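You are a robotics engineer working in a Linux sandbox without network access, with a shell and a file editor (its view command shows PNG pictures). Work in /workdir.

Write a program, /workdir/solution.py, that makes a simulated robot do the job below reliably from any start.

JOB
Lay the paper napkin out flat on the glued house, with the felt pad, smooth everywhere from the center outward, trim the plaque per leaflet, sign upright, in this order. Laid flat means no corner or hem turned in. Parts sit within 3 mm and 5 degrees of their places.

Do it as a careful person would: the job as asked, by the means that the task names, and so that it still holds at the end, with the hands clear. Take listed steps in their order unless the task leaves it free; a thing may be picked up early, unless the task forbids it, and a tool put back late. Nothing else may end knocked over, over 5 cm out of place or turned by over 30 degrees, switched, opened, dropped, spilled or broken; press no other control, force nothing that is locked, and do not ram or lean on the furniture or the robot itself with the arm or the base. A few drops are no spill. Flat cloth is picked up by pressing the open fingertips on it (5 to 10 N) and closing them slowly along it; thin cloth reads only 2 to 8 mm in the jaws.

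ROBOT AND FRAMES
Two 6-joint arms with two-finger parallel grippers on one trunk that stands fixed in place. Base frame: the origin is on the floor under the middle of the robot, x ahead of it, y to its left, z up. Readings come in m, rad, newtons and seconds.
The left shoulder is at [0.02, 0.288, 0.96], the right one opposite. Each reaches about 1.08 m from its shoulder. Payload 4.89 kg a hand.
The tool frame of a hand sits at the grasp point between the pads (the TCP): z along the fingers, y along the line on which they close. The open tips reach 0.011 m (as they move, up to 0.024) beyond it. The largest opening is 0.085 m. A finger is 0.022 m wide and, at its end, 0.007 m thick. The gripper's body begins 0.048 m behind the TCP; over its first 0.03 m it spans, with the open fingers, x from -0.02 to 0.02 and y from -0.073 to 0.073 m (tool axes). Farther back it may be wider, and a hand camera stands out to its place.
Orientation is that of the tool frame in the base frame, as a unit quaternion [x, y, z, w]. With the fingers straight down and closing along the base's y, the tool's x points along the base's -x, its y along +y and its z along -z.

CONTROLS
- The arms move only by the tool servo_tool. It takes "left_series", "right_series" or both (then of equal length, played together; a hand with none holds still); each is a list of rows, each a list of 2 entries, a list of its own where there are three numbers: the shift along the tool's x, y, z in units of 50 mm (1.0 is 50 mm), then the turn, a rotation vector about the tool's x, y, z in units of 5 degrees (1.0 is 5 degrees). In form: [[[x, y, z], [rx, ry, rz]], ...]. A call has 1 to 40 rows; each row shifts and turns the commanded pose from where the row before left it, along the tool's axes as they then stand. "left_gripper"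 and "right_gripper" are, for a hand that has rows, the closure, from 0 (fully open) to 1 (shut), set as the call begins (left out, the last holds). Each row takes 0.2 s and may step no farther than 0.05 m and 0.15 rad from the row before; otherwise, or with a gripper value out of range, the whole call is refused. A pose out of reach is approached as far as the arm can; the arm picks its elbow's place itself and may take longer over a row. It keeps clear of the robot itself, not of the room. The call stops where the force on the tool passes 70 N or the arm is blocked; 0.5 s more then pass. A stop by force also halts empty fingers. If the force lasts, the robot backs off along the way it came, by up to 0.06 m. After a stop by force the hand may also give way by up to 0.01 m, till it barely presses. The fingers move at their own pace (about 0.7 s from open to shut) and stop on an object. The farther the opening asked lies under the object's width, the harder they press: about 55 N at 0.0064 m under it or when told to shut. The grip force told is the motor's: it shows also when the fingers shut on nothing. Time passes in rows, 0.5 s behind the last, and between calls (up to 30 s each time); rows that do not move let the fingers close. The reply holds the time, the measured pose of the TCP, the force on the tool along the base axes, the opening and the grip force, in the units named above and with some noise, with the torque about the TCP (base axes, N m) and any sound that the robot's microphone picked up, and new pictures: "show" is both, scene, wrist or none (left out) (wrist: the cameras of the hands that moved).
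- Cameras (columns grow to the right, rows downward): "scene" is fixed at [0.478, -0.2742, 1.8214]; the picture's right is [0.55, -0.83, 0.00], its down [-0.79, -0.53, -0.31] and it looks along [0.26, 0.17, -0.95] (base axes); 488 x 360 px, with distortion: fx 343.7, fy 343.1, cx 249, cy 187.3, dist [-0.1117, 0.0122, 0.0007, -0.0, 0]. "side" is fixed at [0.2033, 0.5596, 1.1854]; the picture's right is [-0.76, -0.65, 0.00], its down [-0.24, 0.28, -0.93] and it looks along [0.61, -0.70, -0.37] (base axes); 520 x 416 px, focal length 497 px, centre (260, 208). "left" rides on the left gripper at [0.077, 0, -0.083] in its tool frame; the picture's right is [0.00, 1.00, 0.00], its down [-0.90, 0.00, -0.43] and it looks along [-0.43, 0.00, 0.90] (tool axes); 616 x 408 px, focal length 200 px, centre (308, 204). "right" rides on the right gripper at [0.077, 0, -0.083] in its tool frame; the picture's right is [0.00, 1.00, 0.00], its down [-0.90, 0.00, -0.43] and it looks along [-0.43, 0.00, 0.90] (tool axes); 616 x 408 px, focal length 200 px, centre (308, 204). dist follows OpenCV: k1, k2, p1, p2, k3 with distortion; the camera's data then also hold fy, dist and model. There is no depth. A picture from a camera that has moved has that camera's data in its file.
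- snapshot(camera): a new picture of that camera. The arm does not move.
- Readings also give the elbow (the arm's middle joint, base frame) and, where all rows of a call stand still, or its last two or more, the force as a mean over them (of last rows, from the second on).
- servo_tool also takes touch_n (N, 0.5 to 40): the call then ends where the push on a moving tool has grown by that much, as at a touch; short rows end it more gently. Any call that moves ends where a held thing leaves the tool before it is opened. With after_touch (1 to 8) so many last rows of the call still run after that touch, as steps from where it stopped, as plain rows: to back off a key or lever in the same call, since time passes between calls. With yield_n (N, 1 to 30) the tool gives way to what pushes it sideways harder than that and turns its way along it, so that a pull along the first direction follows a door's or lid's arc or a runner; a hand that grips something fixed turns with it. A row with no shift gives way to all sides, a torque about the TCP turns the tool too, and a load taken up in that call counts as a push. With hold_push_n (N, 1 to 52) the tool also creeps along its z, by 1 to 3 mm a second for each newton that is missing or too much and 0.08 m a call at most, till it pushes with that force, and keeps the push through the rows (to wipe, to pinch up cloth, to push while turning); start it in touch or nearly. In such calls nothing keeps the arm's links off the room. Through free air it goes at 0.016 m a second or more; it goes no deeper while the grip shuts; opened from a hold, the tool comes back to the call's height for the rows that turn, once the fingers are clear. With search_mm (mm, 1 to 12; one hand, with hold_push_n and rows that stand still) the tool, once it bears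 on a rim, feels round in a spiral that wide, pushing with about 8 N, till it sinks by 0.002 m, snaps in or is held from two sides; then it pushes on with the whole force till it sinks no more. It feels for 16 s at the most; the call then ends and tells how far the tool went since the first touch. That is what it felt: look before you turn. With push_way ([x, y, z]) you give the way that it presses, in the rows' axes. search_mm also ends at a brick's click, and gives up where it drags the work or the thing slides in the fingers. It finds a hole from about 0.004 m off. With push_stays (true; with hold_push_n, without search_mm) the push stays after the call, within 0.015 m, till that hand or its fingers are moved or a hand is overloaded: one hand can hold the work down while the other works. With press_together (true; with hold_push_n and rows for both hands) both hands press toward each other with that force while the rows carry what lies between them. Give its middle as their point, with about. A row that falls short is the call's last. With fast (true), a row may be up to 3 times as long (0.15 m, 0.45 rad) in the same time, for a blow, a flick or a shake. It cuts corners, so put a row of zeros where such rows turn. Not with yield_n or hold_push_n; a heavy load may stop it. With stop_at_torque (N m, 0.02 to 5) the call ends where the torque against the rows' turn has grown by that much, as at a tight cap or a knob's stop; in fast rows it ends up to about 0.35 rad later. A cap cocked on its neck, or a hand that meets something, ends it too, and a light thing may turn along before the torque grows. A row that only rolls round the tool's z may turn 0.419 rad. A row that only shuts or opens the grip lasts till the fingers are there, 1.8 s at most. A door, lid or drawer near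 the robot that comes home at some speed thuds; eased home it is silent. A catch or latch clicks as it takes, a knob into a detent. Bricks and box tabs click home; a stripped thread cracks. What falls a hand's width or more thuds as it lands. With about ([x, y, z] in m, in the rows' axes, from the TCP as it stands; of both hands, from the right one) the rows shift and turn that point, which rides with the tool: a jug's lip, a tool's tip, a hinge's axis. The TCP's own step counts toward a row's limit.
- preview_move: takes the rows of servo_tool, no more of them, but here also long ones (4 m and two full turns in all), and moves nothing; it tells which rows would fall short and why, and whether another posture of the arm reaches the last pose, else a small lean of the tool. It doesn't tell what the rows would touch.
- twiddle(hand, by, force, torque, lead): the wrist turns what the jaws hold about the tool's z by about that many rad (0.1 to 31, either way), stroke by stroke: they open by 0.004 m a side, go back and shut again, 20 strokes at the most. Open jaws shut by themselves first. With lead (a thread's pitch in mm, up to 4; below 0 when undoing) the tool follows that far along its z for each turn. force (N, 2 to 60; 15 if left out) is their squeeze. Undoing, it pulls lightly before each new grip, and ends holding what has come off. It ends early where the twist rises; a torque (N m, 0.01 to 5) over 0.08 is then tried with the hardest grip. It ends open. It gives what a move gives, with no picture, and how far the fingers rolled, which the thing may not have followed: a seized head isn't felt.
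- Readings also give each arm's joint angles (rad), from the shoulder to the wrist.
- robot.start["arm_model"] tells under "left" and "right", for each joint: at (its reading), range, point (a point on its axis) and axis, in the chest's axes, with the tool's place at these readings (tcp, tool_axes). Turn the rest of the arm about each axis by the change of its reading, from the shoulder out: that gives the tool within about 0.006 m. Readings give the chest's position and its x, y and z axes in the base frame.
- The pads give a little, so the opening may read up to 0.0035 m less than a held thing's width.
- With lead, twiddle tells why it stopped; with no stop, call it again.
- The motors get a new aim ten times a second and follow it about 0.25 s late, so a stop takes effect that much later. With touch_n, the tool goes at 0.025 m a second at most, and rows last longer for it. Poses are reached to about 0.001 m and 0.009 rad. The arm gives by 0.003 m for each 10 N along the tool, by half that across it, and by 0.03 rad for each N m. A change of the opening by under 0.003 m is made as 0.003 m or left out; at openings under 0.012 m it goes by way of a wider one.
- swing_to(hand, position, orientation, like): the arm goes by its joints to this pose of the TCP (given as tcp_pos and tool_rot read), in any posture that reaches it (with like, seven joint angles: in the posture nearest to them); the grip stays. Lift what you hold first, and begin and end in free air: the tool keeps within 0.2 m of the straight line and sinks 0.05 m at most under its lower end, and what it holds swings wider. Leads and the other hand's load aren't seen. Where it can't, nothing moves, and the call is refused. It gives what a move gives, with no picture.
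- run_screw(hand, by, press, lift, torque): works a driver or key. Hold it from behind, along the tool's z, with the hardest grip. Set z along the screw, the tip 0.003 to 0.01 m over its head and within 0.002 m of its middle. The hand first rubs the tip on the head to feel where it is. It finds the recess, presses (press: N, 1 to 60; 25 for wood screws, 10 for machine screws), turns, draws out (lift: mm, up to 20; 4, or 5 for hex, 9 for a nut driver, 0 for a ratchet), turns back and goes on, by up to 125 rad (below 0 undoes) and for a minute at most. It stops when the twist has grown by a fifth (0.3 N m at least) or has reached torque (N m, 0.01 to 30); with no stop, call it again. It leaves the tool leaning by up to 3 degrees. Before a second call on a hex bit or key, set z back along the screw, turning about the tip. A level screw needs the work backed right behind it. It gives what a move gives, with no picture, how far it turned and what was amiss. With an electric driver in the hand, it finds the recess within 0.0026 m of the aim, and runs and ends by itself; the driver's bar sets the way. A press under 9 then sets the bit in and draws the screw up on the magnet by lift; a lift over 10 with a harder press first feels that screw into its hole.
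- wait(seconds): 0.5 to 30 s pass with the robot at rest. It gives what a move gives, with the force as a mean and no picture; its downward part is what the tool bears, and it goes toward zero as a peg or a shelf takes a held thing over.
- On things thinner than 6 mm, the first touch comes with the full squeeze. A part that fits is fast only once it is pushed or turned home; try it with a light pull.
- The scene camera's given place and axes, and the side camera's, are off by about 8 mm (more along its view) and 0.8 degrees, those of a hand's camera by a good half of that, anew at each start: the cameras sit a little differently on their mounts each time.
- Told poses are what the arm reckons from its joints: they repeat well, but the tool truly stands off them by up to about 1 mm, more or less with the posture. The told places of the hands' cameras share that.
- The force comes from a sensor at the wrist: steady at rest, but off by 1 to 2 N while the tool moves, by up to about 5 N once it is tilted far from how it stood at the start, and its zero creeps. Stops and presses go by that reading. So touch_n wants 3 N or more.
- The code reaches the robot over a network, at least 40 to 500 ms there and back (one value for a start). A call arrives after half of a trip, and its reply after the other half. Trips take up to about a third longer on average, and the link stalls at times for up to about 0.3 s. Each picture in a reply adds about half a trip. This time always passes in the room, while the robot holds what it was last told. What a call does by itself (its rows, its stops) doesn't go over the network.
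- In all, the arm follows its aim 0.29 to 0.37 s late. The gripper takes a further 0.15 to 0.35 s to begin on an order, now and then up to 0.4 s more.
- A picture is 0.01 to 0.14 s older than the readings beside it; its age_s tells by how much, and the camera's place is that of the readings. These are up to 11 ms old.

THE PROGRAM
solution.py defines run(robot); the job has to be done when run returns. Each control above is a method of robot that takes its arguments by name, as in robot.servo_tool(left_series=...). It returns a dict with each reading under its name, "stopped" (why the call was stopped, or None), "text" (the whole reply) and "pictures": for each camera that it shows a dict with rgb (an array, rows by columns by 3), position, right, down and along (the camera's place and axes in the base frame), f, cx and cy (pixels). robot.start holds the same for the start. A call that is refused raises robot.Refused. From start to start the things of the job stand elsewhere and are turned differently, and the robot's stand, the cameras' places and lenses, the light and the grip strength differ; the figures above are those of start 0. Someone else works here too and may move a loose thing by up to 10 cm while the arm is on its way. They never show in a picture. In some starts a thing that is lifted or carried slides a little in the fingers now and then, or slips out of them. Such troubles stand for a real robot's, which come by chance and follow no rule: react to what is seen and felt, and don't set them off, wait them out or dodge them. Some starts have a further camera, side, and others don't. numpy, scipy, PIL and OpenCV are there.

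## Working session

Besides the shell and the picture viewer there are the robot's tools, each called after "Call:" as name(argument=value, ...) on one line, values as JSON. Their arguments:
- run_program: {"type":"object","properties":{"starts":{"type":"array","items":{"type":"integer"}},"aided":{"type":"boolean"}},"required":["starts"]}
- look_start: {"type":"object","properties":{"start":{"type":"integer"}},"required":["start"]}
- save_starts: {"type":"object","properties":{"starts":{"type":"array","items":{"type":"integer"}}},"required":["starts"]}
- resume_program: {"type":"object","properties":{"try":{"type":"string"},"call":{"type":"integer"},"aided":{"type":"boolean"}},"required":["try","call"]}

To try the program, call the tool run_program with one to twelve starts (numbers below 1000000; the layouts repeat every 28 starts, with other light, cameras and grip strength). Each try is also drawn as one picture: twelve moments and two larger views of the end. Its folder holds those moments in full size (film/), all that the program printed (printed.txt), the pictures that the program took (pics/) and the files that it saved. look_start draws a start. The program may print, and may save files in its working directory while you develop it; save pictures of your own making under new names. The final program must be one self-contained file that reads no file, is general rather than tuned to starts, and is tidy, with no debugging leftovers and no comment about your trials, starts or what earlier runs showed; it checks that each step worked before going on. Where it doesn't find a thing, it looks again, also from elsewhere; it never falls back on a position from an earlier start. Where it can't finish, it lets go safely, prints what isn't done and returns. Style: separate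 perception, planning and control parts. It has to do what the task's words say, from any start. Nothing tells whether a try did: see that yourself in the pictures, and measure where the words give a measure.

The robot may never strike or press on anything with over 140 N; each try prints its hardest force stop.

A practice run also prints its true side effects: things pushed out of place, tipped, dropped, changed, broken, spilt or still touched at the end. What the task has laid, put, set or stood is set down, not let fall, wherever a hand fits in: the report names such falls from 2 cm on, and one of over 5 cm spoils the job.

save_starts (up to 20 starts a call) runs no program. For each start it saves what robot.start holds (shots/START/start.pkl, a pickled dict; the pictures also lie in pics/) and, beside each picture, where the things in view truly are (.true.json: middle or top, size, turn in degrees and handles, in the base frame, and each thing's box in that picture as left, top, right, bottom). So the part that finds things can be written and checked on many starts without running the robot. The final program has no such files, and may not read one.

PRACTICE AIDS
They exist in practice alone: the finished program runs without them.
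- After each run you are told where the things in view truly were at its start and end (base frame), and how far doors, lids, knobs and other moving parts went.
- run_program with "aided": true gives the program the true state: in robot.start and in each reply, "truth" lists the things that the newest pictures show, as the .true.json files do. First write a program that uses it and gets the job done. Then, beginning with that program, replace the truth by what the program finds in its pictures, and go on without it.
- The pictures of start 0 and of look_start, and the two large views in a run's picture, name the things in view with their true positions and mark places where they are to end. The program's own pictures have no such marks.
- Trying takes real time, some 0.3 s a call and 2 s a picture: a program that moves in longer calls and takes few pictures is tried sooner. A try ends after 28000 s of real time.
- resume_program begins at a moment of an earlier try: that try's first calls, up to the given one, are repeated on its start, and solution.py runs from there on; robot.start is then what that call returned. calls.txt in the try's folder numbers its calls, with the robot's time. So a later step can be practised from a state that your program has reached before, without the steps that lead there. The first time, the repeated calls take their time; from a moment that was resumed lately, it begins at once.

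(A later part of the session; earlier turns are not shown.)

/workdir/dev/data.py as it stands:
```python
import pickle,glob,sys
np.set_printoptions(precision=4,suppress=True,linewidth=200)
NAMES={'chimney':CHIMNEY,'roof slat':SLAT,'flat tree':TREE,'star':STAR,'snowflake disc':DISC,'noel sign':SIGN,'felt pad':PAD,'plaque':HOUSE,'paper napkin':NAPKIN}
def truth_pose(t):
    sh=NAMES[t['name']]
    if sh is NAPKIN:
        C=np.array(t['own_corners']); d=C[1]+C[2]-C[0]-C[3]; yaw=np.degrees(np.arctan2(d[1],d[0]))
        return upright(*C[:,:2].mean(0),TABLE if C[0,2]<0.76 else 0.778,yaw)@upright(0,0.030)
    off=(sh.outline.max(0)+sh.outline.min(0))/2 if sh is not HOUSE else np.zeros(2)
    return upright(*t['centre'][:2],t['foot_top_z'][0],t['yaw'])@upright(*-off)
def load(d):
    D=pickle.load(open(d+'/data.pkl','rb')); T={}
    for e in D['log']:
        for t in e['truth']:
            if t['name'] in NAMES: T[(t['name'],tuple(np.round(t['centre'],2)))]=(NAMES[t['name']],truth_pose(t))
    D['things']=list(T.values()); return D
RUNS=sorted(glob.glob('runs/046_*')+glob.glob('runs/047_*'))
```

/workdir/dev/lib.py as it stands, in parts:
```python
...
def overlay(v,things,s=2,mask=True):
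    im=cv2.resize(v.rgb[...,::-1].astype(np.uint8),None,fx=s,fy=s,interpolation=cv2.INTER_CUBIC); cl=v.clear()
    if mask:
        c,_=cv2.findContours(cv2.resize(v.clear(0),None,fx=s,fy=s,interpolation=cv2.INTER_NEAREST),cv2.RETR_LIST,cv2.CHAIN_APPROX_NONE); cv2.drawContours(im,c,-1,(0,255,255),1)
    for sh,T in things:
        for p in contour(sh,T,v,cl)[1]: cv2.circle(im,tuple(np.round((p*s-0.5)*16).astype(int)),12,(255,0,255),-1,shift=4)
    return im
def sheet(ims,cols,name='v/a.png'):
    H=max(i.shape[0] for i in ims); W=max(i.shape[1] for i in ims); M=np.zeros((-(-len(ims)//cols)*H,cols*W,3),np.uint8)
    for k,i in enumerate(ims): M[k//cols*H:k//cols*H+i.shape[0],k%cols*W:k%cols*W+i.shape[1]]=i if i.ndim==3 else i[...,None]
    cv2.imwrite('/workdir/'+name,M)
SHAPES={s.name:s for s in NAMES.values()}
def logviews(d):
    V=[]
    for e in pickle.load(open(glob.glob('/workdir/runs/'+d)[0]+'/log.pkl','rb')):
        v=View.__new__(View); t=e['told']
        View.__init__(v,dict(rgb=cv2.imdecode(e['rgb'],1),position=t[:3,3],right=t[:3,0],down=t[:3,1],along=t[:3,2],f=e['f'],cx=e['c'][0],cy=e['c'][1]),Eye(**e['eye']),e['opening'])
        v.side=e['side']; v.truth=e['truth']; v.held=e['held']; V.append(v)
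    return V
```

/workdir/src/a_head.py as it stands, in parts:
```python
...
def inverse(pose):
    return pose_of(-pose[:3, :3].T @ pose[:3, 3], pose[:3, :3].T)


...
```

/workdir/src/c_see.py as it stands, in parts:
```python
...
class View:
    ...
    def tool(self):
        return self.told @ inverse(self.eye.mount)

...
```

```bash
cd /workdir && cat src/h_paper.py src/i_trim.py src/j_run.py; cat dev/mk.sh dev/final.sh dev/x_2.py; ls dev
```

```text
PAT = 5.5  # N, on the pad as it pats
RUB = 4    # N, on the pad as it strokes
HOLD = 5   # N, on the fingers that hold the napkin meanwhile


class Paperer:
    """Lays the napkin on the house and smooths it."""

    def __init__(self, hands):
        self.hands, self.bench, self.planner = hands, hands.bench, hands.planner
        self.plan = Smoothing(self.bench, self.planner.kinematics)
        (self.napkin,), (self.pad,) = self.bench.things(NAPKIN), self.bench.things(PAD)
        self.print = None
        self.lies = np.eye(4)  # the napkin's pose on the house
        self.flat = False

    @property
    def centre(self):
        """Where the napkin's centre lies on the house."""
        return transform(self.lies, (*self.plan.CENTRE, 0))[:2]

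    def lies_within(self, offset, turn):
        """Whether the napkin is flat, and its centre and its turn are that near to the house's."""
        return (self.flat and np.linalg.norm(self.centre - self.plan.CENTRE) < offset
                and abs(yaw_of(self.lies)) < turn)

    def inspect(self, side=None):
        """Measures how the napkin lies, twice if it looks creased; tells whether it is on the house."""
        for height in (0.21, 0.24):
            plaque, view = self.hands.follow_plaque(side, height)
            top = raised(plaque, HOUSE_TOP)
            fit = self.print.find(view, top)
            self.napkin.pose, self.lies = fit.pose, inverse(top) @ fit.pose
            self.flat = fit.support > 0.5 and self.print.flaw(view, fit.pose) < 0.7
            note("PRINT", "%.2f flaw %.2f" % (fit.support, self.print.flaw(view, fit.pose)), brief(self.lies))
            if self.flat:
                break
        return fit.support > 0.35

    # ---- Laying

    def lay(self):
        """Lays the napkin, and lays it anew if it comes to lie askew or creased."""
        for _ in range(4):
            self.draw_in()
            side = self.hands.persist(self.spread)
            self.bench.loose.remove(self.napkin)
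            if not self.inspect(side):
                self.bench.loose.append(self.napkin)
            elif self.lies_within(15 * MM, 12):
                self.draw_in()
                self.true_up(side)
                if self.lies_within(8 * MM, 8):
                    return
        raise Trouble("the napkin doesn't come to lie flat on the house")

    def draw_in(self):
        """Draws the plaque a little nearer if upright hands don't reach all of the house."""
        for _ in range(3):
            shift = self.planner.plaque_shift()
            if shift is None:
                return
            side, touching = self.planner.pull(shift)
            arm, clear = self.hands.alone(side), -12 * MM * unit(shift)
            self.hands.travel(arm, raised(shifted(touching, clear), HOVER), opening=0.0)
            if not arm.feel_to(shifted(touching, clear), 4, 0.025):
                arm.feel_to(shifted(touching, shift), 25, 0.015)
                note("draw", shift / MM, feel(arm, shifted(touching, shift)))
                arm.move(shifted(arm.pose, clear / 2), 0.03)
            arm.rise(HOVER)
            self.hands.follow_plaque(side)

    def spread(self):
        """Lifts the napkin by its tip and draws it over the house. Gives the side that did it."""
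        grasp, (lifted, *way) = self.pick_up()
        arm = self.hands.arms[grasp.side]
        for pose, speed in zip((lifted, *way[:-1]), (0.1, 0.1, 0.05, 0.05)):
            arm.move(pose, speed)
        arm.move(way[-1], 0.05, within=0.7 * MM)
        arm.feel_to(raised(way[-1], -18 * MM), 3)
        arm.press(4, 0.6)
        arm.grasp = None
        for opening in (GATHER / 2, GATHER):
            arm.press(4, 0.6, opening=opening)
        arm.rise(HOVER, 0.05)
        return arm.side

    def pick_up(self):
        """Pinches the napkin, wherever it lies. Gives the grasp and the way onto the house."""
        for _ in range(5):
            on_table = self.napkin in self.bench.loose
            if on_table:
                view = self.hands.locate(self.napkin, "left")
                self.print = self.print or Print(view, self.napkin.pose)
                if angle_between(self.napkin.pose, self.bench.plaque["left"]) > 20:
                    self.swivel()
                    continue
            grasp, way = self.planner.pinch(self.napkin)
            if self.pinch(self.hands.alone(grasp.side), grasp, on_table):
                if not on_table:
                    self.bench.loose.append(self.napkin)
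                return grasp, way
        raise Trouble("the napkin could not be picked up")

    def swivel(self):
        """Turns the napkin where it lies, for it would curl if it were turned while it hangs."""
        side, poses = self.planner.swivel(self.napkin)
        arm = self.hands.alone(side)
        self.hands.travel(arm, raised(poses[0], HOVER), SWIVEL, 0.15)
        if self.hands.still_there(arm, self.napkin):
            self.slide(arm, poses, SWIVEL, 3)
            self.napkin.pose = poses[-1] @ inverse(poses[0]) @ self.napkin.pose

    def pinch(self, arm, grasp, on_table):
        """Gathers a fold of the napkin between the fingertips; tells whether they have it."""
        self.hands.travel(arm, raised(self.napkin.pose @ grasp.tool, 45 * MM), GATHER, 0.15)
        for height in (9 * MM, 6 * MM):
            if on_table and not self.hands.still_there(arm, self.napkin):
                arm.rise(HOVER)
                return False
            arm.move(raised(self.napkin.pose @ grasp.tool, height), 0.05, within=0.7 * MM)
        arm.feel_to(raised(self.napkin.pose @ grasp.tool, -10 * MM), 3)
        arm.press(5, 1.2)
        for opening in (GATHER * 2 / 3, GATHER / 3, 0):
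            arm.press(5, 0.6, opening=opening)
        arm.grasp = grasp
        note("pinch", arm.side, arm.opening, feel(arm, self.napkin.pose @ grasp.tool))
        if not arm.holds:
            self.hands.let_go(arm, grasp)
        return arm.grasp is not None

    def true_up(self, side):
        """Slides the napkin with two fingertips if it is plainly off the house."""
        for _ in range(3):
            if self.lies_within(6 * MM, 6) or not self.flat:
                return
            arm, plaque, end = self.hands.alone(side), self.bench.plaque[side], self.plan.nudging(side)
            self.slide(arm, [plaque @ self.lies @ inverse(plaque) @ end, end], SPREAD, RUB)
            self.inspect(side)

    def slide(self, arm, poses, opening, force):
        """Moves the napkin under two fingertips that go through some poses."""
        self.lay_fingers(arm, poses[0], opening, force)
        for pose in poses[1:]:
            goal = raised(pose, arm.pose[2, 3] - pose[2, 3])
            arm.press_along(force, arm.rows_to(goal, 0.005, turn=0.05) + [STILL])
            note("slide", feel(arm, pose))
        arm.rise(HOVER, 0.05)

    def lay_fingers(self, arm, pose, opening, force, **options):
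        """Presses the spread fingertips on the napkin. The sensor's zero shifts with the hand's tilt."""
        self.hands.travel(arm, raised(pose, HOVER), opening, 0.15)
        arm.move(raised(pose, 7 * MM), 0.05, within=1 * MM)
        arm.play([STILL] * 3)
        zero = arm.reading("ft_force")[2]
        if not arm.feel_to(raised(pose, -10 * MM), 3):
            raise Trouble("the fingers don't meet the napkin")
        arm.press(max(force + zero, 1), 1.0, **options)
        note("fingers %.1f" % zero, feel(arm, pose))

    # ---- Smoothing

    def smooth(self):
        """Pats the napkin down, rubs each half from the centre outward, and puts the pad back."""
        for side in HANDS:
            self.hands.persist(self.smooth_half, side, self.plan.dabs(side), self.plan.strokes(side))
            self.hands.persist(self.put_pad_down, side)
            if not self.inspect(other_hand(side)):
                raise Trouble("the napkin has come off the house")
        if not self.lies_within(10 * MM, 10):
            print("The napkin doesn't look quite flat and in place after smoothing.")

    def smooth_half(self, side, dabs, strokes):
        """One hand's turn with the pad. Spots are struck off the two lists as they are done."""
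        arm = self.hands.fetch(self.pad, self.plan.aims(side))
        self.hands.hover(arm, partial(self.hand_at, arm, self.plan.CENTRE))
        self.pat(arm, dabs)
        self.rub(arm, strokes)
        note("half", peek(1))

    def put_pad_down(self, side):
        """The left hand leaves the pad where the right one can take it; that one puts it back."""
        if side == "right":
            aims = [Aim(self.pad.origin)]
            self.hands.set_down(self.hands.fetch(self.pad, aims), aims)
        elif self.hands.arms[side].grasp:
            self.hands.set_down(self.hands.arms[side], self.planner.stopovers(self.pad, self.plan.aims("right")))

    def hand_at(self, arm, spot):
        """The pose of the hand when the pad in it rests on a spot of the house."""
        pad = self.plan.pad_at(arm.side, spot)
        return nearest_turned([pad @ turn @ arm.grasp.tool for turn in PAD.turns],
                              pose_of(rotation=hand_down(0)))

    def touch_down(self, arm, pose, hop, force):
        """Comes down on the napkin from a little above, and makes sure that the pad isn't wedged."""
        arm.move(raised(pose, hop), 0.1)
        arm.move(raised(pose, 3 * MM), 0.05)
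        arm.press(force, 1.4)
        if not arm.holds_lightly:
            arm.grasp.light = False
            arm.rise(hop)
            raise Slipped("the felt pad has jammed in the fingers")

    def pat(self, arm, spots):
        while spots:
            self.touch_down(arm, self.hand_at(arm, spots[0]), 20 * MM, PAT)
            note("dab", spots[0] / MM, feel(arm, self.hand_at(arm, spots[0])), arm.squeeze, peek(len(spots) % 5 == 1))
            spots.pop(0)
            arm.rise(20 * MM)

    def rub(self, arm, ends):
        """Strokes from the centre to each end while the other hand keeps the napkin from sliding."""
        holder = self.hands.arms[other_hand(arm.side)]
        aside = raised(self.hand_at(arm, self.plan.CENTRE + 0.07 * self.plan.toward(arm.side)), HOVER)
        arm.move(aside, 0.1)
        try:
            self.lay_fingers(holder, *self.plan.holding(holder.side, self.centre), HOLD, push_stays=True)
            while ends:
                self.stroke(arm, ends[0])
                note("stroke", ends[0] / MM, np.array(holder.reading("ft_force")), peek(len(ends) % 2))
                ends.pop(0)
            arm.move(aside, 0.1)
        finally:
            holder.rise(HOVER, 0.05)
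            self.hands.park(holder.side)

    def stroke(self, arm, end):
        for _ in range(3):
            start, finish = self.hand_at(arm, self.centre), self.hand_at(arm, end)
            self.touch_down(arm, start, 15 * MM, RUB)
            goal = shifted(arm.pose, (finish - arm.pose)[:3, 3] * (1 - UP))
            arm.press_along(RUB, arm.rows_to(goal, 0.022))
            short = distance(arm.pose, goal)
            note("   ", feel(arm, finish), arm.squeeze)
            arm.rise(15 * MM)
            if short < 8 * MM:
                return
        raise Trouble("a stroke of the pad doesn't get to the rim")




class Trimmer:
    """Pushes the trimmings onto their pegs."""

    def __init__(self, hands):
        self.hands, self.bench, self.planner = hands, hands.bench, hands.planner

    def aims(self, place, side="left"):
        return aims_at(place.shape, self.bench.plaque[side] @ place.pose)

    def fill(self, place):
        """Fills a place, and any earlier one that its part has left."""
        for _ in range(6):
            place_now = next(other for other in PLACES if other not in self.bench.fitted)
            thing = min(self.bench.things(place_now.shape), key=lambda thing: (
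                not thing.upset, self.planner.transfer(thing, self.aims(place_now))[0]))
            side = self.hands.persist(self.push_on, thing, place_now)
            if side:
                self.bench.loose.remove(thing)
                self.bench.fitted.append(place_now)
                self.review(side)
            if len(self.bench.fitted) > PLACES.index(place):
                return
        raise Trouble(f"the {place_now.shape.name} doesn't go into its place")

    def review(self, side):
        """Looks whether all fitted parts sit; one that doesn't in two near views is loose again."""
        doubts = dict.fromkeys(reversed(self.bench.fitted), 0)
        while doubts:
            place = next(iter(doubts))
            plaque, view = self.hands.follow_plaque(side, (0.22, 0.18)[doubts[place]], 0.6 * place.pose[:2, 3])
            doubts[place] += 1
            doubts = {other: count for other, count in doubts.items()
                      if not sits(other, plaque, view, self.bench.fitted)}
            if doubts.get(place) == 2:
                note("ASTRAY", place.shape.name)
                del doubts[place]
                self.bench.fitted.remove(place)
                self.bench.loose.append(Thing(place.shape, plaque @ place.pose, upset=True))

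    def push_on(self, thing, place):
        """Gives the side of the hand that got the part home; else it is laid aside for a new grasp."""
        arm = self.hands.fetch(thing, self.aims(place))
        for _ in range(2):
            cost, aim = self.planner.best_aim(arm.grasp, self.aims(place, arm.side))
            if cost == np.inf:
                break
            if self.insert(arm, place, aim.pose):
                self.hands.let_go(arm, arm.grasp)
                return arm.side
            arm.rise(HOVER, 0.04)
            self.hands.check_hold(arm, self.hands.follow_plaque(arm.side)[1])
        self.hands.set_down(arm, self.planner.stopovers(thing, self.aims(place)))
        return None

    def hand_at(self, arm, pose, planned):
        """The pose of the hand when the part in it has a pose on the plaque, turned about as planned."""
        aims = aims_at(arm.grasp.thing.shape, self.bench.plaque[arm.side] @ pose)
        return nearest_turned([aim.pose for aim in aims], planned) @ arm.grasp.tool

    def insert(self, arm, place, planned):
        """Lowers the part in hand onto its pegs and presses it home; tells whether it went."""
        way_in = partial(self.hand_at, arm, self.planner.way_in(place), planned)
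        self.hands.hover(arm, way_in)
        seat, beside = self.hand_at(arm, place.pose, planned), way_in()
        arm.move(raised(beside, HOVER - 4 * MM), 0.03, within=1 * MM)
        if arm.feel_to(raised(beside, 17 * MM), 4, 0.012):
            note("bump", feel(arm, seat))
            return False
        arm.move(raised(seat, 16 * MM), 0.02, within=0.5 * MM)
        arm.feel_to(seat, 4)
        note("touch", feel(arm, seat))
        for search, slack in (({}, 3 * MM), ({"search_mm": 4}, 5.5 * MM)):
            arm.press(12, 1.6, **search)
            note("press", search, feel(arm, seat))
            if arm.pose[2, 3] < seat[2, 3] + slack:
                arm.press(3, 1.0)
                return True
        return False
def run(robot):
    """Does the steps of the job in their order, and tells which are left if one of them fails."""
    hands = Hands(robot)
    left = ["laying the napkin", "smoothing it", *(f"fitting the {place.shape.name}" for place in PLACES)]
    try:
        hands.survey()
        paperer, trimmer = Paperer(hands), Trimmer(hands)
        steps = [paperer.lay, paperer.smooth, *(partial(trimmer.fill, place) for place in PLACES)]
        for step in steps:
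            step()
            left.pop(0)
    except Trouble as trouble:
        print(f"Stopped: {trouble}. Not done: {', '.join(left)}.")
        note("TROUBLE", trouble)
    else:
        print("The napkin is laid and smoothed, and the plaque is trimmed.")
    hands.withdraw()
#!/bin/bash
# mk.sh [MAIN] : development build
cd /workdir && cat src/[a-y]_*.py $1 dev/debug.py > solution.py && python3 -c "import solution" && echo built
#!/bin/bash
# final.sh : the self-contained build without the notes
cd /workdir && cat src/[a-y]_*.py | grep -vE '^\s*note\(' > solution.py && python3 -c "import solution" && ! grep -nE 'note\(|truth|peek|brief\(' solution.py && echo final built: $(wc -l < solution.py) lines
def topple(H,shape,rng):
    thing=H.bench.things(shape)[0]; arm=H.fetch(thing,H.planner.resting_places(thing)); g=arm.grasp
    if rng.random()<0.35: spot=transform(H.bench.plaque['left'],[rng.choice([-.1,.1]),rng.uniform(-.1,.1),0]); spot[0]=min(spot[0],.88); z=TABLE+.085
    else: spot=thing.pose[:3,3]+[*rng.uniform(-.025,.025,2),0]; spot[0]=np.clip(spot[0],.68,.9); z=TABLE+.065
    H.travel(arm,pose_of((*spot[:2],z+.03),arm.pose[:3,:3]),speed=.12)
    tilt=(rng.choice([-1,1])*(58 if shape is SIGN else 45)) if len(shape.rests)>1 else 15
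    goal=pose_of((*spot[:2],z),arm.pose[:3,:3]@turned([np.radians(tilt),0,0]))
    if not arm.kinematics.reaches(goal): goal=pose_of((*spot[:2],z),arm.pose[:3,:3]@turned([-np.radians(tilt),0,0]))
    arm.move(goal,.08); arm.grasp=None; arm.set_opening(.06); arm.grasp=g; H.mind_losses(); note('DROPPED',shape.name)
    aims=H.planner.resting_places(thing); H.persist(lambda: H.set_down(H.fetch(thing,aims),aims))
    H.locate(thing); note('RESULT',shape.name,truth_error(shape,thing.pose))
def run(robot):
    H=Hands(robot); H.survey(); rng=np.random.default_rng(int(robot.start['pictures']['left']['rgb'].astype(int).sum()))
    if abs(yaw_of(H.bench.plaque['left'])+90)>30:
        try: p=Paperer(H); p.lay(); p.smooth()
        except Trouble as e: note('TROUBLE',e)
    else:
        for shape in (SLAT,CHIMNEY,PAD,SIGN,TREE):
            try: topple(H,shape,rng)
            except Trouble as e: note('TROUBLE',e); H.withdraw()
    H.withdraw()
collect.py
crop.py
data.py
debug.py
ed.py
final.sh
lib.py
mk.sh
mkt.sh
mkx.sh
model.py
n.sh
nap.py
run_paper.py
run_parts.py
show.py
side.py
starts.py
t1.py
t10.py
t11.py
t12.py
t13.py
t14.py
t2.py
t20.py
t21.py
t22.py
t3.py
t4.py
t5.py
t6.py
t7.py
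t8.py
t9.py
t_col.py
t_kin.py
x_1.py
x_2.py
x_base.py
x_dab.py
x_dab2.py
x_drag.py
x_grip.py
x_lay.py
x_pad.py
x_path.py
x_relay.py
x_rub.py
x_seat.py
x_spread.py
x_tilt.py
x_true.py
x_util.py
z.py
zoom.py
```

```bash
cd /workdir && cat dev/debug.py dev/n.sh dev/lib.py dev/t7.py dev/t21.py dev/show.py dev/z.py; ls; ls runs 2>/dev/null | tail -15; nproc
```

```text
import pickle
np.set_printoptions(precision=1,suppress=True,linewidth=200)
SPY=[0]; TRUTH={}; LOG=[]; CLOCK=[0]; NOTES=open('notes.txt','w')
NAMES={'chimney':CHIMNEY,'roof slat':SLAT,'flat tree':TREE,'star':STAR,'snowflake disc':DISC,'noel sign':SIGN,'felt pad':PAD,'plaque':HOUSE,'paper napkin':NAPKIN}
def note(*a): print('%4.0f p%d'%(CLOCK[0],len(LOG)),*a,file=NOTES,flush=True)
def brief(d): return '(%.1f %.1f %.1f | %.1f %.1f %.1f)'%(*d[:3,3]*1e3,*np.degrees(turn_of(d)))
def truth_pose(t):
    sh=NAMES[t['name']]
    if sh is NAPKIN:
        C=np.array(t['own_corners']); d=C[1]+C[2]-C[0]-C[3]; yaw=np.degrees(np.arctan2(d[1],d[0]))
        return upright(*C[:,:2].mean(0),C[:,2].min(),yaw)@upright(0,0.030)
    off=(sh.outline.max(0)+sh.outline.min(0))/2 if sh is not HOUSE else np.zeros(2)
    return upright(*t['centre'][:2],t['foot_top_z'][0],t['yaw'])@upright(*-off)
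def truth_error(shape,pose):
    T=[t for t in TRUTH.get('now',[]) if NAMES.get(t['name']) is shape]
    if not T: return ''
    t=min(T,key=lambda t:distance(truth_pose(t),pose)); d=inverse(truth_pose(t))@pose; per=360/shape.symmetry
    return '[%.1f %.1f %.1f yaw%.1f tilt%s]'%(*(pose-truth_pose(t))[:3,3]*1e3,(yaw_of(d)+per/2)%per-per/2,t.get('tilt'))
def truth_place(shape,place):
    return truth_error(shape,truth_pose(TRUTH['plaque'])@place) if 'plaque' in TRUTH else ''
def napkin_truth():
    T=[t for t in TRUTH.get('now',[]) if t['name']=='paper napkin']
    if not T or 'plaque' not in TRUTH: return ''
    t=T[0]; P=truth_pose(TRUTH['plaque']); Q=transform(inverse(P),t['own_corners'])*1e3; d=inverse(P)@truth_pose(t)
    return 'nap d%s rot%.0f L%s z%s top%.0f open%s'%(d[:2,3]*1e3,yaw_of(d),np.round(np.linalg.norm(Q-np.roll(Q,-1,0),axis=1)-108).astype(int),np.round(Q[:,2]-38).astype(int),t['top_z']*1e3-778,t['lies_open'])
def feel(arm,seat):
    r=arm.link.readings; snd=[l for l in r['text'].split('\n') if 'sound' in l or 'click' in l or 'heard' in l]
    return '%s rot%.1f F%s %s'%((arm.pose-seat)[:3,3]*1e3,angle_between(arm.pose,seat),np.array(arm.reading('ft_force')),snd or '')
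class Spy:
    def __init__(s,r): SPY[0]=s; s.r=r; s.start=r.start; s.Refused=r.Refused; s.see(r.start)
    def see(s,r):
        if r.get('truth'):
            TRUTH['now']=r['truth']
            for t in r['truth']:
                if t['name']=='plaque': TRUTH['plaque']=t
        CLOCK[0]=r.get('clock',CLOCK[0]); return r
    def snapshot(s,**k): return s.see(s.r.snapshot(**k))
    def servo_tool(s,**k):
        r=s.see(s.r.servo_tool(**k))
        if r['stopped'] and 'as much as' not in r['stopped']: note('STOP',r['stopped'])
        if 'thud' in r['text']: note('THUD')
        return r
_look=Arm.look
def look(self):
    v=_look(self); LOG.append(dict(side=self.side,rgb=cv2.imencode('.png',v.rgb.astype(np.uint8))[1],told=v.told,f=v.focal,c=v.centre,opening=v.opening,truth=(TRUTH.get('now') or [])+[TRUTH['plaque']]*('plaque' in TRUTH),eye=self.eye.__dict__,
        held=self.grasp and (self.grasp.thing.shape.name,self.grasp.tool.copy()))); return v
Arm.look=look
_run=run
def run(robot):
    try: _run(Spy(robot))
    finally: pickle.dump(LOG,open('log.pkl','wb'))
def peek(do):
    if not do: return ''
    for cam in ('scene','left','right'):
        SPY[0].snapshot(camera=cam); s=napkin_truth()
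        if s: return s
    return ''
#!/bin/bash
# n.sh RUNGLOB PATTERN : compact notes
for d in /workdir/runs/$1; do echo "== $(basename $d)"; grep -E "$2" $d/notes.txt | sed -E 's/follow (l|r)[a-z]+ ([0-9.]+) \([^)]*\) \[[^]]*\]/\1 \2/; s/ 0\.0 \| -?0\.0 -?0\.0//; s/  +/ /g; s/\[ /[/g' | cut -c1-${3:-140}; done
import glob as _g
exec(''.join(open(f).read() for f in sorted(_g.glob('/workdir/src/[a-e]_*.py')))+open('/workdir/dev/data.py').read())
import time
def mkviews(D):
    eyes={}; V=[]
    for e in D['log']:
        h=e['side']
        if h not in eyes: eyes[h]=Eye(inverse(e['tool'])@camera_pose(e['picture']))
        v=View(e['picture'],eyes[h],e['opening']); v.tag=e['tag']; v.side=h; V.append(v)
    for h in eyes: eyes[h].wood=table_tint([v for v in V if v.side==h and v.tag=='survey'])
    return eyes,V
def err(shape,p,T):
    d=inverse(T)@p; per=360/shape.symmetry
    return d[:2,3]*1e3,(yaw_of(d)+per/2)%per-per/2
def calibrated(D,show=False):
    eyes,V=mkviews(D); P={}; I=np.eye(4)
    f=sightings(HOUSE,[v for v in V if v.tag=='survey'],WORKTOP,count=2)[0]
    for h in HANDS:
        g=fit_pose([(HOUSE,I)],f.pose,[v for v in V if v.side==h and v.tag=='calib'],searches=(16,8,4,2),calibrate=True)
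        g=fit_pose([(HOUSE,I),(BOARD,I)],g.pose,[v for v in V if v.side==h and v.tag in('calib','survey')],searches=(4,2,2),calibrate=True)
        P[h]=g.pose; T=[T for s,T in D['things'] if s is HOUSE][0]
        if show: print(h,eyes[h].wood.round(2),'%.2f %.2f'%(f.support,g.support),'cam',(eyes[h].error[:3,3]*1e3).round(1),np.degrees(turn_of(eyes[h].error)).round(2),'house',np.round(g.pose[:2,3]*1e3-T[:2,3]*1e3,1),'%.2f'%err(HOUSE,g.pose,T)[1])
    return eyes,V,P
def cached(d):
    import os
    if not os.path.exists(d+'/cal.pkl'):
        D=load(d); eyes,V,P=calibrated(D); pickle.dump(({h:eyes[h].error for h in eyes},P),open(d+'/cal.pkl','wb'))
    D=load(d); eyes,V=mkviews(D); E,P=pickle.load(open(d+'/cal.pkl','rb'))
    for h in eyes: eyes[h].error=E[h]
    return D,eyes,V,P
def overlay(v,things,s=2,mask=True):
    im=cv2.resize(v.rgb[...,::-1].astype(np.uint8),None,fx=s,fy=s,interpolation=cv2.INTER_CUBIC); cl=v.clear()
    if mask:
        c,_=cv2.findContours(cv2.resize(v.clear(0),None,fx=s,fy=s,interpolation=cv2.INTER_NEAREST),cv2.RETR_LIST,cv2.CHAIN_APPROX_NONE); cv2.drawContours(im,c,-1,(0,255,255),1)
    for sh,T in things:
        for p in contour(sh,T,v,cl)[1]: cv2.circle(im,tuple(np.round((p*s-0.5)*16).astype(int)),12,(255,0,255),-1,shift=4)
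    return im
def sheet(ims,cols,name='v/a.png'):
    H=max(i.shape[0] for i in ims); W=max(i.shape[1] for i in ims); M=np.zeros((-(-len(ims)//cols)*H,cols*W,3),np.uint8)
    for k,i in enumerate(ims): M[k//cols*H:k//cols*H+i.shape[0],k%cols*W:k%cols*W+i.shape[1]]=i if i.ndim==3 else i[...,None]
    cv2.imwrite('/workdir/'+name,M)
SHAPES={s.name:s for s in NAMES.values()}
def logviews(d):
    V=[]
    for e in pickle.load(open(glob.glob('/workdir/runs/'+d)[0]+'/log.pkl','rb')):
        v=View.__new__(View); t=e['told']
        View.__init__(v,dict(rgb=cv2.imdecode(e['rgb'],1),position=t[:3,3],right=t[:3,0],down=t[:3,1],along=t[:3,2],f=e['f'],cx=e['c'][0],cy=e['c'][1]),Eye(**e['eye']),e['opening'])
        v.side=e['side']; v.truth=e['truth']; v.held=e['held']; V.append(v)
    return V
exec(open('dev/lib.py').read())
sys.path.insert(0,'tools'); from truth import things
S=load(RUNS[0])['start']; K={h:Kinematics(S['arm_model'][h],np.array(S['chest position'])) for h in HANDS}
def bench_of(k):
    T=things(k); P=truth_pose(T['plaque'])
    loose=[Thing(NAMES[t['name']],truth_pose(t)) for t in T.values() if t['name'] in NAMES and t['name'] not in('plaque','paper napkin')]
    g=Area((0.61,-0.47),(1.1,0.5),0.005).points.reshape(-1,2)
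    return Bench({h:P for h in HANDS},loose,np.array([[0.68,0.41,0.81]]),g),T
if __name__=='__main__':
  for k in range(28):
    B,T=bench_of(k); pl=Planner(B,K); out=[]; t=time.time()
    for sh,place in PLACES:
        aims=aims_at(sh,B.plaque['left']@place)
        c,g,p=min((pl.transfer(th,aims) for th in B.loose if th.shape is sh),key=lambda o:o[0])
        s=''
        if c>3.5:
            th=[th for th in B.loose if th.shape is sh][0]
            c2,g2,p2=pl.transfer(th,pl.stopovers(th,aims)); s='(via %.1f)'%c2
            g=g or g2
        out.append('%s%s%+d %.1f%s'%(sh.name[:2],g.side[0].upper(),round(np.degrees(np.arcsin(-g.tool[2,0]))),c,s) if g else 'NONE '+sh.name)
        B.loose.remove(g.thing if g else th); B.fitted.append((sh,place))
    print(k,' | '.join(out),'%.1fs'%(time.time()-t))
exec(open('dev/t7.py').read().split("if __name__")[0])
def note(*a): print('  ',*a)
for k in (2,7,9,10,21):
    B,T=bench_of(k); pl=Planner(B,K); N=Thing(NAPKIN,truth_pose(T['paper napkin'])); B.loose.append(N)
    for _ in range(3):
        s=pl.plaque_shift()
        if s is None: break
        B.move_plaque('left',shifted(B.plaque['left'],s))
    t=time.time(); side,poses=pl.swivel(N); N.pose=poses[-1]@inverse(poses[0])@N.pose
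    g,d=pl.pinch(N); print(k,[round(K[side].roll(p)) for p in poses],'pinch',g.side,g.cost,'%.1fs'%(time.time()-t))
rng=np.random.default_rng(0)
for k in ():
    B,T=bench_of(k); pl=Planner(B,K); out=''
    for sh in (SLAT,CHIMNEY,SIGN,PAD):
        th=B.things(sh)[0]; old=th.pose; th.pose=upright(*old[:3,3],rng.uniform(-180,180))@sh.rests[rng.integers(1,3)]; t=time.time()
        try:
            a,b,p=pl.handover(th); lean=lambda g:np.degrees(np.arcsin(np.clip(g.tool[:3,0]@g.up,-1,1)))
            out+='%s %s x%.0f l%.0f/x%.0f l%.0f tilt%.0f'%(sh.name[:4],a.side[0],a.grip.x,lean(a),b.grip.x,lean(b),180-tilt_of(p@a.tool))
        except Trouble as e: out+='NONE '+sh.name
        out+=' %.0fs | '%(time.time()-t); th.pose=old
    print(k,out)
exec(open('/workdir/dev/lib.py').read())
V=logviews(sys.argv[1]); ims=[]
for p in map(int,sys.argv[3:]):
    v=V[p-1]; th=[(SHAPES[v.held[0]],v.tool@inverse(v.held[1]))] if v.held else []
    im=overlay(v,th,1,False); cv2.putText(im,'p%d'%p,(5,20),0,0.6,(0,255,0),2); ims.append(im)
sheet(ims,int(sys.argv[2]))
exec(open('/workdir/dev/lib.py').read())
ims=[]
for a in sys.argv[2:]:
    run,p,x,y,w,h=a.split(','); x,y,w,h=map(int,(x,y,w,h))
    V=logviews(run); im=V[int(p)-1].rgb[y:y+h,x:x+w,::-1]; im=(255*(im/255)**.6).astype(np.uint8); s=450/w
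    ims.append(cv2.resize(im,None,fx=s,fy=s,interpolation=cv2.INTER_CUBIC))
sheet(ims,int(sys.argv[1]))
dev
exp
notes.txt
pics
runs
shots
solution.py
src
src_old_0255
src_old_0310
src_old_0700
src_old_0900
start0
tools
v
079_start38
079_start49
079_start86
080_start0
080_start1
080_start10
080_start2
080_start21
080_start3
080_start4
080_start5
080_start6
080_start7
080_start8
080_start9
2
```

```bash
cd /workdir && dev/n.sh '080_start0' 'DROP|RESULT|TROUBLE|upset|underside|pass|SLIP|STOP|grip|held' 150 | head -60
```

```text
== 080_start0
 81 p19 grip 0.0141 54.8 [-0.2 0.4 -0.1] rot0.2 F[-1. 0.7 0.3] 
 82 p20 held roof slat 0.84 0.85 (0.8 0.3 -0.1 | 0.0 0.0 -0.4) (2.7 -0.1 -4.1 | 0.2 -2.0 -0.9)
 93 p20 DROPPED roof slat
 120 p24 upset 0.68 0.68 [-7.4 15.7 7.0 yaw-0.2 tilt90] [-7.3 15.8 6.7 yaw-0.2 tilt90] 90 89
 129 p25 underside False False 0.056
 129 p25 pass right Grip(x=np.float64(34.5), y=0, yaw=0, width=32.0, tips=3, cost=0.0) Grip(x=35, y=0, yaw=0, width=14, tips=22.5, cost=1.166666666666
 145 p27 grip 0.0318 54.7 [-0.7 -0.2 0.6] rot0.4 F[-0.2 0. 1. ] 
 147 p28 held roof slat 0.78 0.80 (1.3 0.0 1.2 | 0.0 -0.4 0.0) (3.2 1.5 1.0 | -0.1 -0.5 -0.5)
 158 p28 STOP stopped in row 35 (right hand): the held thing left the tool; the commanded pose is now the measured one
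 158 p28 SLIP the roof slat slipped from the right hand
 183 p32 upset 0.95 0.96 [7.3 15.3 7.0 yaw179.6 tilt90] [7.5 15.3 6.2 yaw179.6 tilt90] 90 89
 188 p33 underside True False 0.002
 188 p33 pass left Grip(x=np.float64(34.5), y=0, yaw=0, width=32.0, tips=3, cost=0.0) Grip(x=35, y=0, yaw=0, width=14, tips=22.5, cost=1.1666666666666
 202 p35 grip 0.0318 54.9 [0.1 0.1 -0.3] rot0.3 F[1.4 -0.3 0.3] 
 203 p35 STOP stopped in row 3 (left hand): the held thing left the tool; the commanded pose is now the measured one
 203 p35 SLIP the roof slat slipped from the left hand
 226 p39 upset 0.96 0.96 [-8.1 -12.5 7.0 yaw-0.3 tilt90] [7.2 15.7 6.3 yaw179.7 tilt90] 90 89
 230 p40 underside False True 0.000
 230 p40 TROUBLE there is no way to stand the roof slat up
 256 p43 grip 0.0218 54.7 [-0.4 0.2 0.5] rot0.3 F[-0.8 0.4 0.4] 
 257 p44 held chimney 0.94 0.98 (-1.5 -1.0 -0.1 | -0.0 0.0 -0.2) (-1.3 0.7 -2.7 | 1.0 -0.0 -0.2)
 268 p44 DROPPED chimney
 284 p48 upset 0.96 0.96 [0.1 1.0 0.0 yaw-0.1 tilt0] [-0.1 1.2 0.3 yaw-0.1 tilt0] 0 1
 294 p50 grip 0.0218 54.8 [-0.4 -0.4 0.3] rot0.5 F[-0.3 0.5 0.4] 
 296 p51 held chimney 0.94 0.97 (-1.1 -1.2 -0.1 | -0.0 -0.0 0.1) (-0.9 -0.0 -2.2 | -0.3 -0.2 0.0)
 299 p52 held chimney 0.96 0.99 (-0.3 -0.2 -0.1 | -0.0 -0.0 0.5) (-0.1 1.8 -3.1 | 1.9 -0.2 0.6)
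 309 p53 RESULT chimney [-0.0 0.6 0.0 yaw-0.3 tilt0]
 326 p56 grip 0.0281 54.9 [-0.9 -0.1 -0.1] rot0.3 F[0.1 0.4 0.3] 
 327 p57 held felt pad 0.94 1.00 (-0.2 -0.2 -0.1 | -0.0 -0.0 -0.1) (-0.4 -0.1 -1.4 | 0.0 -4.8 -0.3)
 333 p57 TROUBLE the left arm doesn't get where it is sent
 338 p58 held felt pad 0.64 0.97 (2.1 -0.2 -0.1 | 0.0 -0.0 0.4) (0.5 0.1 -2.9 | -0.0 -6.8 -0.0)
 361 p61 grip 0.0259 55.1 [-0.8 1. 0.4] rot0.4 F[-0.8 0. 1. ] 
 363 p62 held sign 0.93 0.93 (-0.4 -0.4 -0.1 | 0.0 -0.0 -0.2) (-0.9 -0.3 -0.9 | 0.2 -0.0 -0.1)
 378 p62 DROPPED sign
 405 p66 upset 0.41 0.55 [-0.1 1.5 11.0 yaw-177.6 tilt14] [0.4 -0.8 11.3 yaw0.8 tilt14] 0 12
 422 p68 grip 0.0259 54.4 [0.2 0.1 0.7] rot0.3 F[1.1 0. 0.6] 
 423 p69 held sign 0.51 0.53 (0.0 -0.6 0.0 | 0.1 -0.0 -0.4) (-0.2 -0.7 -1.3 | -0.3 -0.7 -0.4)
 428 p70 held sign 0.91 0.93 (-0.2 -0.5 0.1 | -0.0 0.0 0.4) (-0.2 -0.6 0.2 | -0.5 0.6 0.4)
 437 p71 RESULT sign [0.7 1.9 0.0 yaw-0.1 tilt0]
 455 p74 grip 0.0381 54.5 [-0. 0.4 0.2] rot0.1 F[-0.8 0.5 1.2] 
 456 p75 held tree 0.74 0.78 (1.0 -1.3 -0.1 | 0.0 -0.0 -0.1) (0.9 -2.2 -1.0 | 0.2 -0.0 -0.1)
 465 p75 DROPPED tree
 481 p79 upset 0.75 0.75 [-0.5 1.0 0.0 yaw-0.2 tilt0] [-0.6 1.2 0.5 yaw-0.2 tilt0] 0 1
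 491 p81 grip 0.0381 54.5 [0.3 -0.1 0.3] rot0.3 F[-0.8 -0.3 0.9] 
 492 p82 held tree 0.85 0.87 (1.1 -0.9 -0.1 | 0.0 0.0 -0.4) (1.0 -2.3 -1.8 | 0.1 0.1 -0.4)
 498 p83 held tree 0.77 0.80 (0.0 -0.0 -0.1 | 0.0 0.0 0.0) (-0.0 -1.6 -2.0 | -0.7 0.0 -0.0)
 507 p84 RESULT tree [0.6 1.5 0.0 yaw0.2 tilt0]
```

```bash
cd /workdir && dev/n.sh '080_start3' 'DROP|RESULT|TROUBLE|upset|underside|pass|SLIP|STOP|grip|there' 150 | awk '/DROPPED felt/,/TROUBLE/' | head -24
```

```text
 290 p44 DROPPED felt pad
 307 p48 upset 0.63 0.64 [12.5 -21.4 14.5 yaw0.4 tilt92] [11.8 -21.5 18.9 yaw-0.4 tilt92] 90 94
 312 p49 underside True False 1.000
 312 p49 pass left Grip(x=np.float64(14.1), y=0, yaw=0, width=32.0, tips=3, cost=0.0) Grip(x=13, y=0, yaw=0, width=28, tips=12, cost=1.3) [665.3 -164.
 317 p50 there felt pad 0.72 (0.6 0.0 -0.4 | 0.0 0.2 0.0) [-7.0 17.4 14.5 yaw0.5 tilt92]
 322 p51 there felt pad 0.72 (0.1 0.0 0.3 | 0.0 -0.1 0.0) [-6.8 17.2 14.5 yaw0.4 tilt92]
 325 p51 grip 0.0395 38.7 [0.3 0.5 0.7] rot0.6 F[-0.2 0.3 0.7] 
 345 p55 upset 0.64 0.66 [11.7 -21.8 14.5 yaw-0.4 tilt92] [11.1 -21.8 18.5 yaw-1.0 tilt92] 90 94
 350 p56 underside True False 1.000
 350 p56 pass left Grip(x=np.float64(14.1), y=0, yaw=0, width=32.0, tips=3, cost=0.0) Grip(x=13, y=0, yaw=0, width=28, tips=12, cost=1.3) [665.3 -164.
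 355 p57 there felt pad 0.71 (-0.8 0.0 -0.5 | 0.0 0.7 0.0) [-7.1 17.5 14.5 yaw-1.1 tilt92]
 360 p58 there felt pad 0.64 (0.4 0.0 -0.3 | 0.0 -1.5 0.0) [-7.6 17.6 14.5 yaw0.4 tilt92]
 363 p58 grip 0.0391 38.6 [-0.4 0.1 0.3] rot1.8 F[-0.6 -0.2 4. ] 
 383 p62 upset 0.62 0.71 [11.1 -22.0 14.5 yaw-0.1 tilt92] [10.7 -21.4 14.9 yaw-0.1 tilt92] 90 90
 387 p63 underside True False 1.000
 387 p63 pass left Grip(x=np.float64(14.1), y=0, yaw=0, width=32.0, tips=3, cost=0.0) Grip(x=13, y=0, yaw=0, width=28, tips=12, cost=1.3) [665.3 -164.
 393 p64 there felt pad 0.69 (0.5 0.0 -0.4 | 0.0 0.3 0.0) [-6.7 17.6 14.5 yaw0.3 tilt92]
 398 p65 there felt pad 0.72 (-0.2 0.0 -0.2 | 0.0 1.2 0.0) [-7.0 17.6 14.5 yaw1.5 tilt92]
 401 p65 grip 0.0395 37.4 [0.5 -0.1 0.5] rot1.2 F[-1.5 2.5 0.9] 
 421 p69 upset 0.63 0.67 [10.2 -21.5 14.5 yaw-0.4 tilt92] [10.0 -21.0 14.4 yaw-0.5 tilt92] 90 90
 425 p70 underside True False 1.000
 425 p70 pass left Grip(x=np.float64(14.1), y=0, yaw=0, width=32.0, tips=3, cost=0.0) Grip(x=13, y=0, yaw=0, width=28, tips=12, cost=1.3) [665.3 -164.
 431 p71 there felt pad 0.68 (0.2 0.0 -0.5 | 0.0 0.8 0.0) [-7.1 18.5 14.5 yaw0.4 tilt92]
 436 p72 there felt pad 0.75 (0.1 0.0 0.1 | 0.0 0.8 0.0) [-7.0 18.4 14.5 yaw1.2 tilt92]
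```

```bash
cd /workdir && ls runs/080_start0 runs/080_start0/film | head -30; grep -n "" runs/080_start0/calls.txt | sed -n '1,3p'; awk '$0 ~ /1[45][0-9]\.[0-9] *s|20[0-4]\.[0-9] *s/' runs/080_start0/calls.txt | cut -c1-200 | head -30; python3 dev/show.py 080_start0 3 27 28 29 35 36 40
```

```text
runs/080_start0:
calls.txt
film
film.png
log.pkl
notes.txt
pics
printed.txt
solution.py

runs/080_start0/film:
00_0s.png
01_26s.png
02_53s.png
03_81s.png
04_105s.png
05_137s.png
06_175s.png
07_226s.png
08_288s.png
09_341s.png
10_427s.png
11_510s.png
1:1 2.7 s servo_tool
2:2 2.9 s snapshot
3:3 5.7 s servo_tool
72 140.5 s servo_tool
73 142.7 s servo_tool
74 142.9 s snapshot
75 145.4 s servo_tool
76 146.8 s servo_tool
77 146.9 s snapshot
78 149.8 s servo_tool
79 157.5 s servo_tool
98 202.0 s servo_tool
99 203.4 s servo_tool
```

View /workdir/v/a.png

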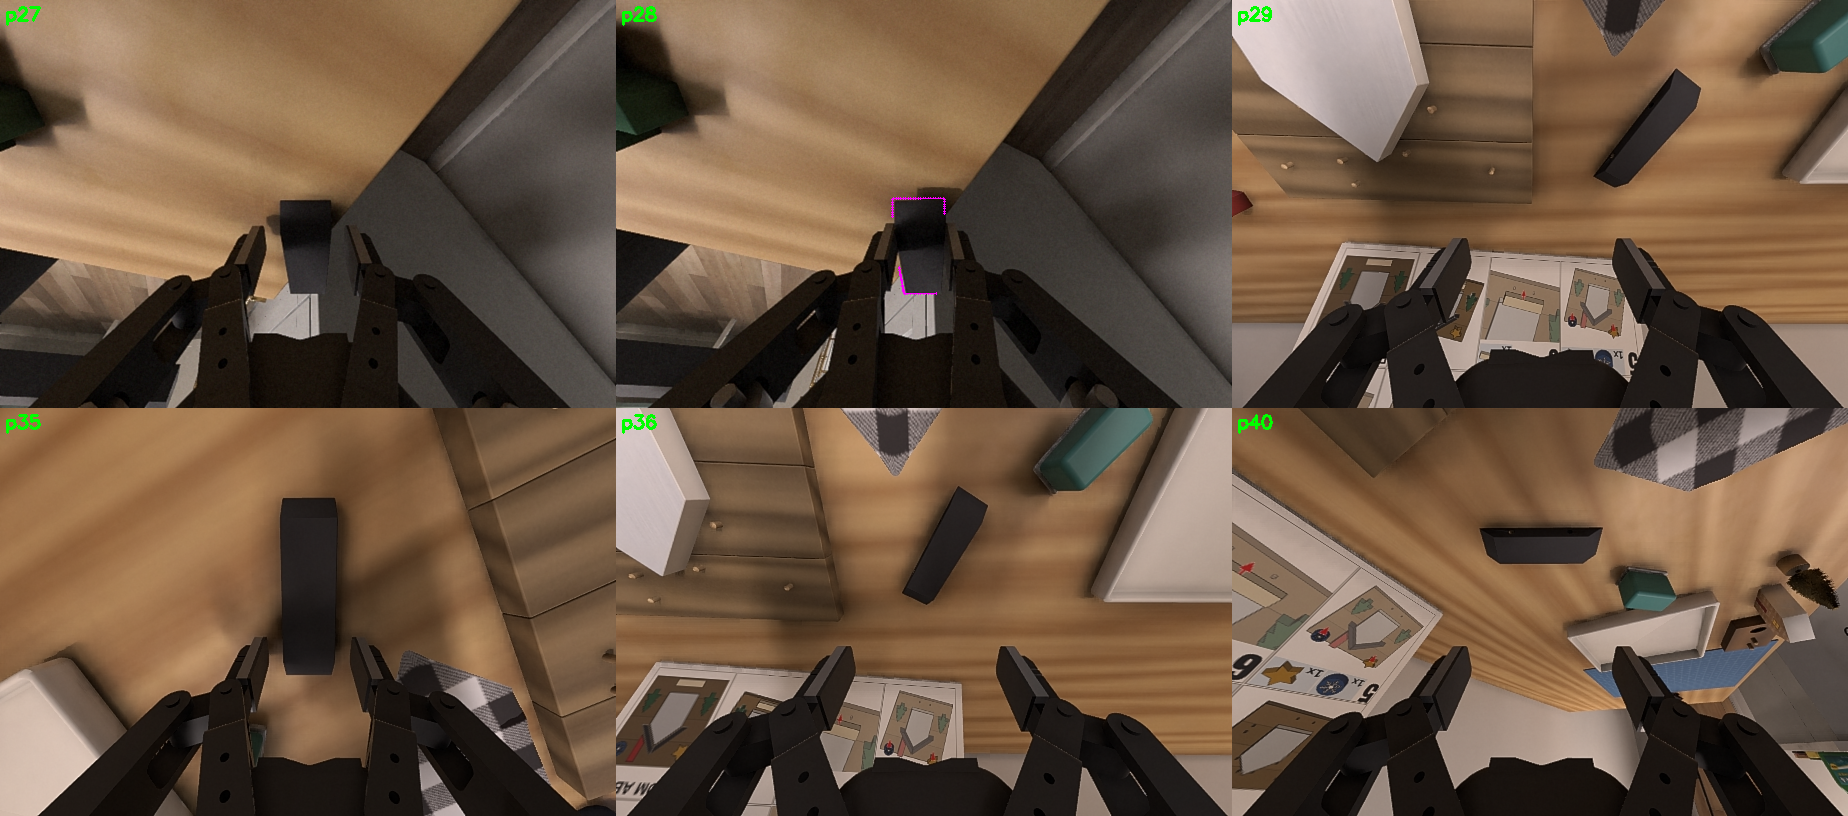

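```bash
cd /workdir && cat runs/080_start0/printed.txt | head; dev/n.sh '080_start[1-8]' 'DROP|RESULT|TROUBLE|underside|passed|SLIP|STOP' 100 | grep -v -A0 'start[27]' | sed -E 's/^ *[0-9]+ //' | uniq | tr '\n' ';' | sed 's/==/\n==/g' | cut -c1-1300
```

```text
the roof slat slipped from the right hand; trying again
the roof slat slipped from the left hand; trying again

== 080_start1;p20 DROPPED roof slat;p25 underside True False 0.053;p25 TROUBLE there is no way to stand the roof slat up;p29 DROPPED chimney;p34 TROUBLE there is no way to stand the chimney up;p38 DROPPED felt pad;p43 underside False True 0.000;p43 TROUBLE there is no way to stand the felt pad up;p47 DROPPED sign;p56 RESULT sign [1.8 -0.2 0.0 yaw-0.0 tilt0];p60 DROPPED tree;p69 RESULT tree [1.2 -0.7 0.0 yaw-0.4 tilt0];--;
== 080_start3;p20 STOP stopped in row 8 (right hand): the arm was blocked (forearm on something outside); the ;p20 TROUBLE the right arm was stopped: stopped in row 8 (right hand): the arm was blocked (forea;p25 DROPPED chimney;p33 passed 0.022 [0. -0.3 0.1] rot0.2 F[1.5 2.7 -1.2] 0.03;p40 RESULT chimney [1.2 0.6 0.0 yaw-0.2 tilt0];p44 DROPPED felt pad;p49 underside True False 1.000;p56 underside True False 1.000;p63 underside True False 1.000;p70 underside True False 1.000;p77 underside False False 1.000;p84 underside True False 1.000;p91 underside True False 1.000;p93 TROUBLE the felt pad could not be taken;p97 TROUBLE the right arm doesn't get where it is sent;p102 DROPPED tree;p111 RESULT tree [0.3 -1.5 0.0 yaw-0.0 tilt0];
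== 080_start4;p20 DROPPED roof slat;p29 RESULT roof slat [0.3 0.8 0.0 yaw0.2 tilt0];p33 DROPPED chimney;p41 passed 0.0221 [1. 0.2 0. ] rot0.1 F[0.7 -2. -0.7] 0.03;p48 RESULT chimney [-0.0 1.1 0.0 yaw-0.2 tilt0];p52 DROPPED felt pad;p87 TROUBLE the felt pad was not found;p94 DROPPED sign;p103 RESULT sign [15.3 30.8 0.0 yaw116.5 tilt0];p107 DROPPED tree;p116 RESULT tree [-100.7 10.5 0.0 yaw-34.7 tilt0];
== 080_start5;p20 DROPPED roof slat;p25 underside False False 0.841;p25 TROUBLE there is no way to stand the roof slat up;p29 DROPPED chimney;p33 TROUBLE there is no way to take the chimney;p37 DROPPED felt pad;p46 RESULT felt pad [1.5 0.8 0.0 yaw1.0 tilt0];p60 TROUBLE the sign could not be taken;p64 DROPPED tree;p66 RESULT tree [1.2 -0.7 0.0 yaw0.0 tilt0];
== 080_start6;p20 STOP stopped in row 3 (right hand): the held thing left the tool; the commanded pose is now ;p20 TROUBLE the roof slat slipped from the right hand;p24 STOP stopped in row 9 (right hand): the arm was blocked (forearm on something outside); the;p24 TROUBLE the right arm was stopped: stopped in row 9 (right hand): the arm was blocked (fore;p29 DROPPED felt pad;p38 RESULT felt pad [0.1 -0.9 0.0 yaw0.5 tilt0];p42 STOP stopped in row 14 (right hand): the held thing left the tool; the commanded pose is no;p42 TROUBLE the sign slipped from the right hand;p56 TROUBLE the tree could not be taken;--;
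== 080_start8;p20 DROPPED roof slat;p25 underside False False 0.007;p28 passed 0.0141 [-0. -0.7 0.3] rot0.5 F[-0.4 -5.7 3.5] 0.032;p35 RESULT roof slat [0.9 -0.2 0.0 yaw-0.4 tilt0];p39 DROPPED chimney;p48 RESULT chimney [-0.0 -0.6 0.0 yaw-0.3 tilt0];p52 DROPPED felt pad;p57 underside False False 1.000;p64 underside False False 1.000;p71 underside True False 1.000;p78 underside True False 1.000;p85 underside False False 1.000;p92 underside True False 1.000;p99 underside False False 1.000;p101 TROUBLE the felt pad could not be taken;p105 DROPPED sign;p114 RESULT sign [0.8 -0.2 0.0 yaw-0.3 tilt0];p118 DROPPED tree;p168 TROUBLE the tree was not found;
```

```bash
cd /workdir && cat > dev/sh2.py <<'E'
exec(open('/workdir/dev/lib.py').read())
ims=[]; cache={}
for a in sys.argv[2:]:
    run,ps=a.split(':')
    V=cache.setdefault(run,None) or logviews(run); cache[run]=V
    for p in map(int,ps.split(',')):
        v=V[p-1]; th=[(SHAPES[v.held[0]],v.tool@inverse(v.held[1]))] if v.held else []
        v.rgb=255*(v.rgb/255)**.75
        im=overlay(v,th,1,False)[:330,58:558].copy(); cv2.putText(im,'%s p%d'%(run[9:],p),(5,20),0,0.6,(0,255,0),2); ims.append(im)
sheet(ims,int(sys.argv[1]))
E
python3 dev/sh2.py 4 080_start1:24,25,33,43 080_start5:24,25,33,60 080_start3:49 080_start8:25,122 080_start6:55
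```

```text
(no output)
```

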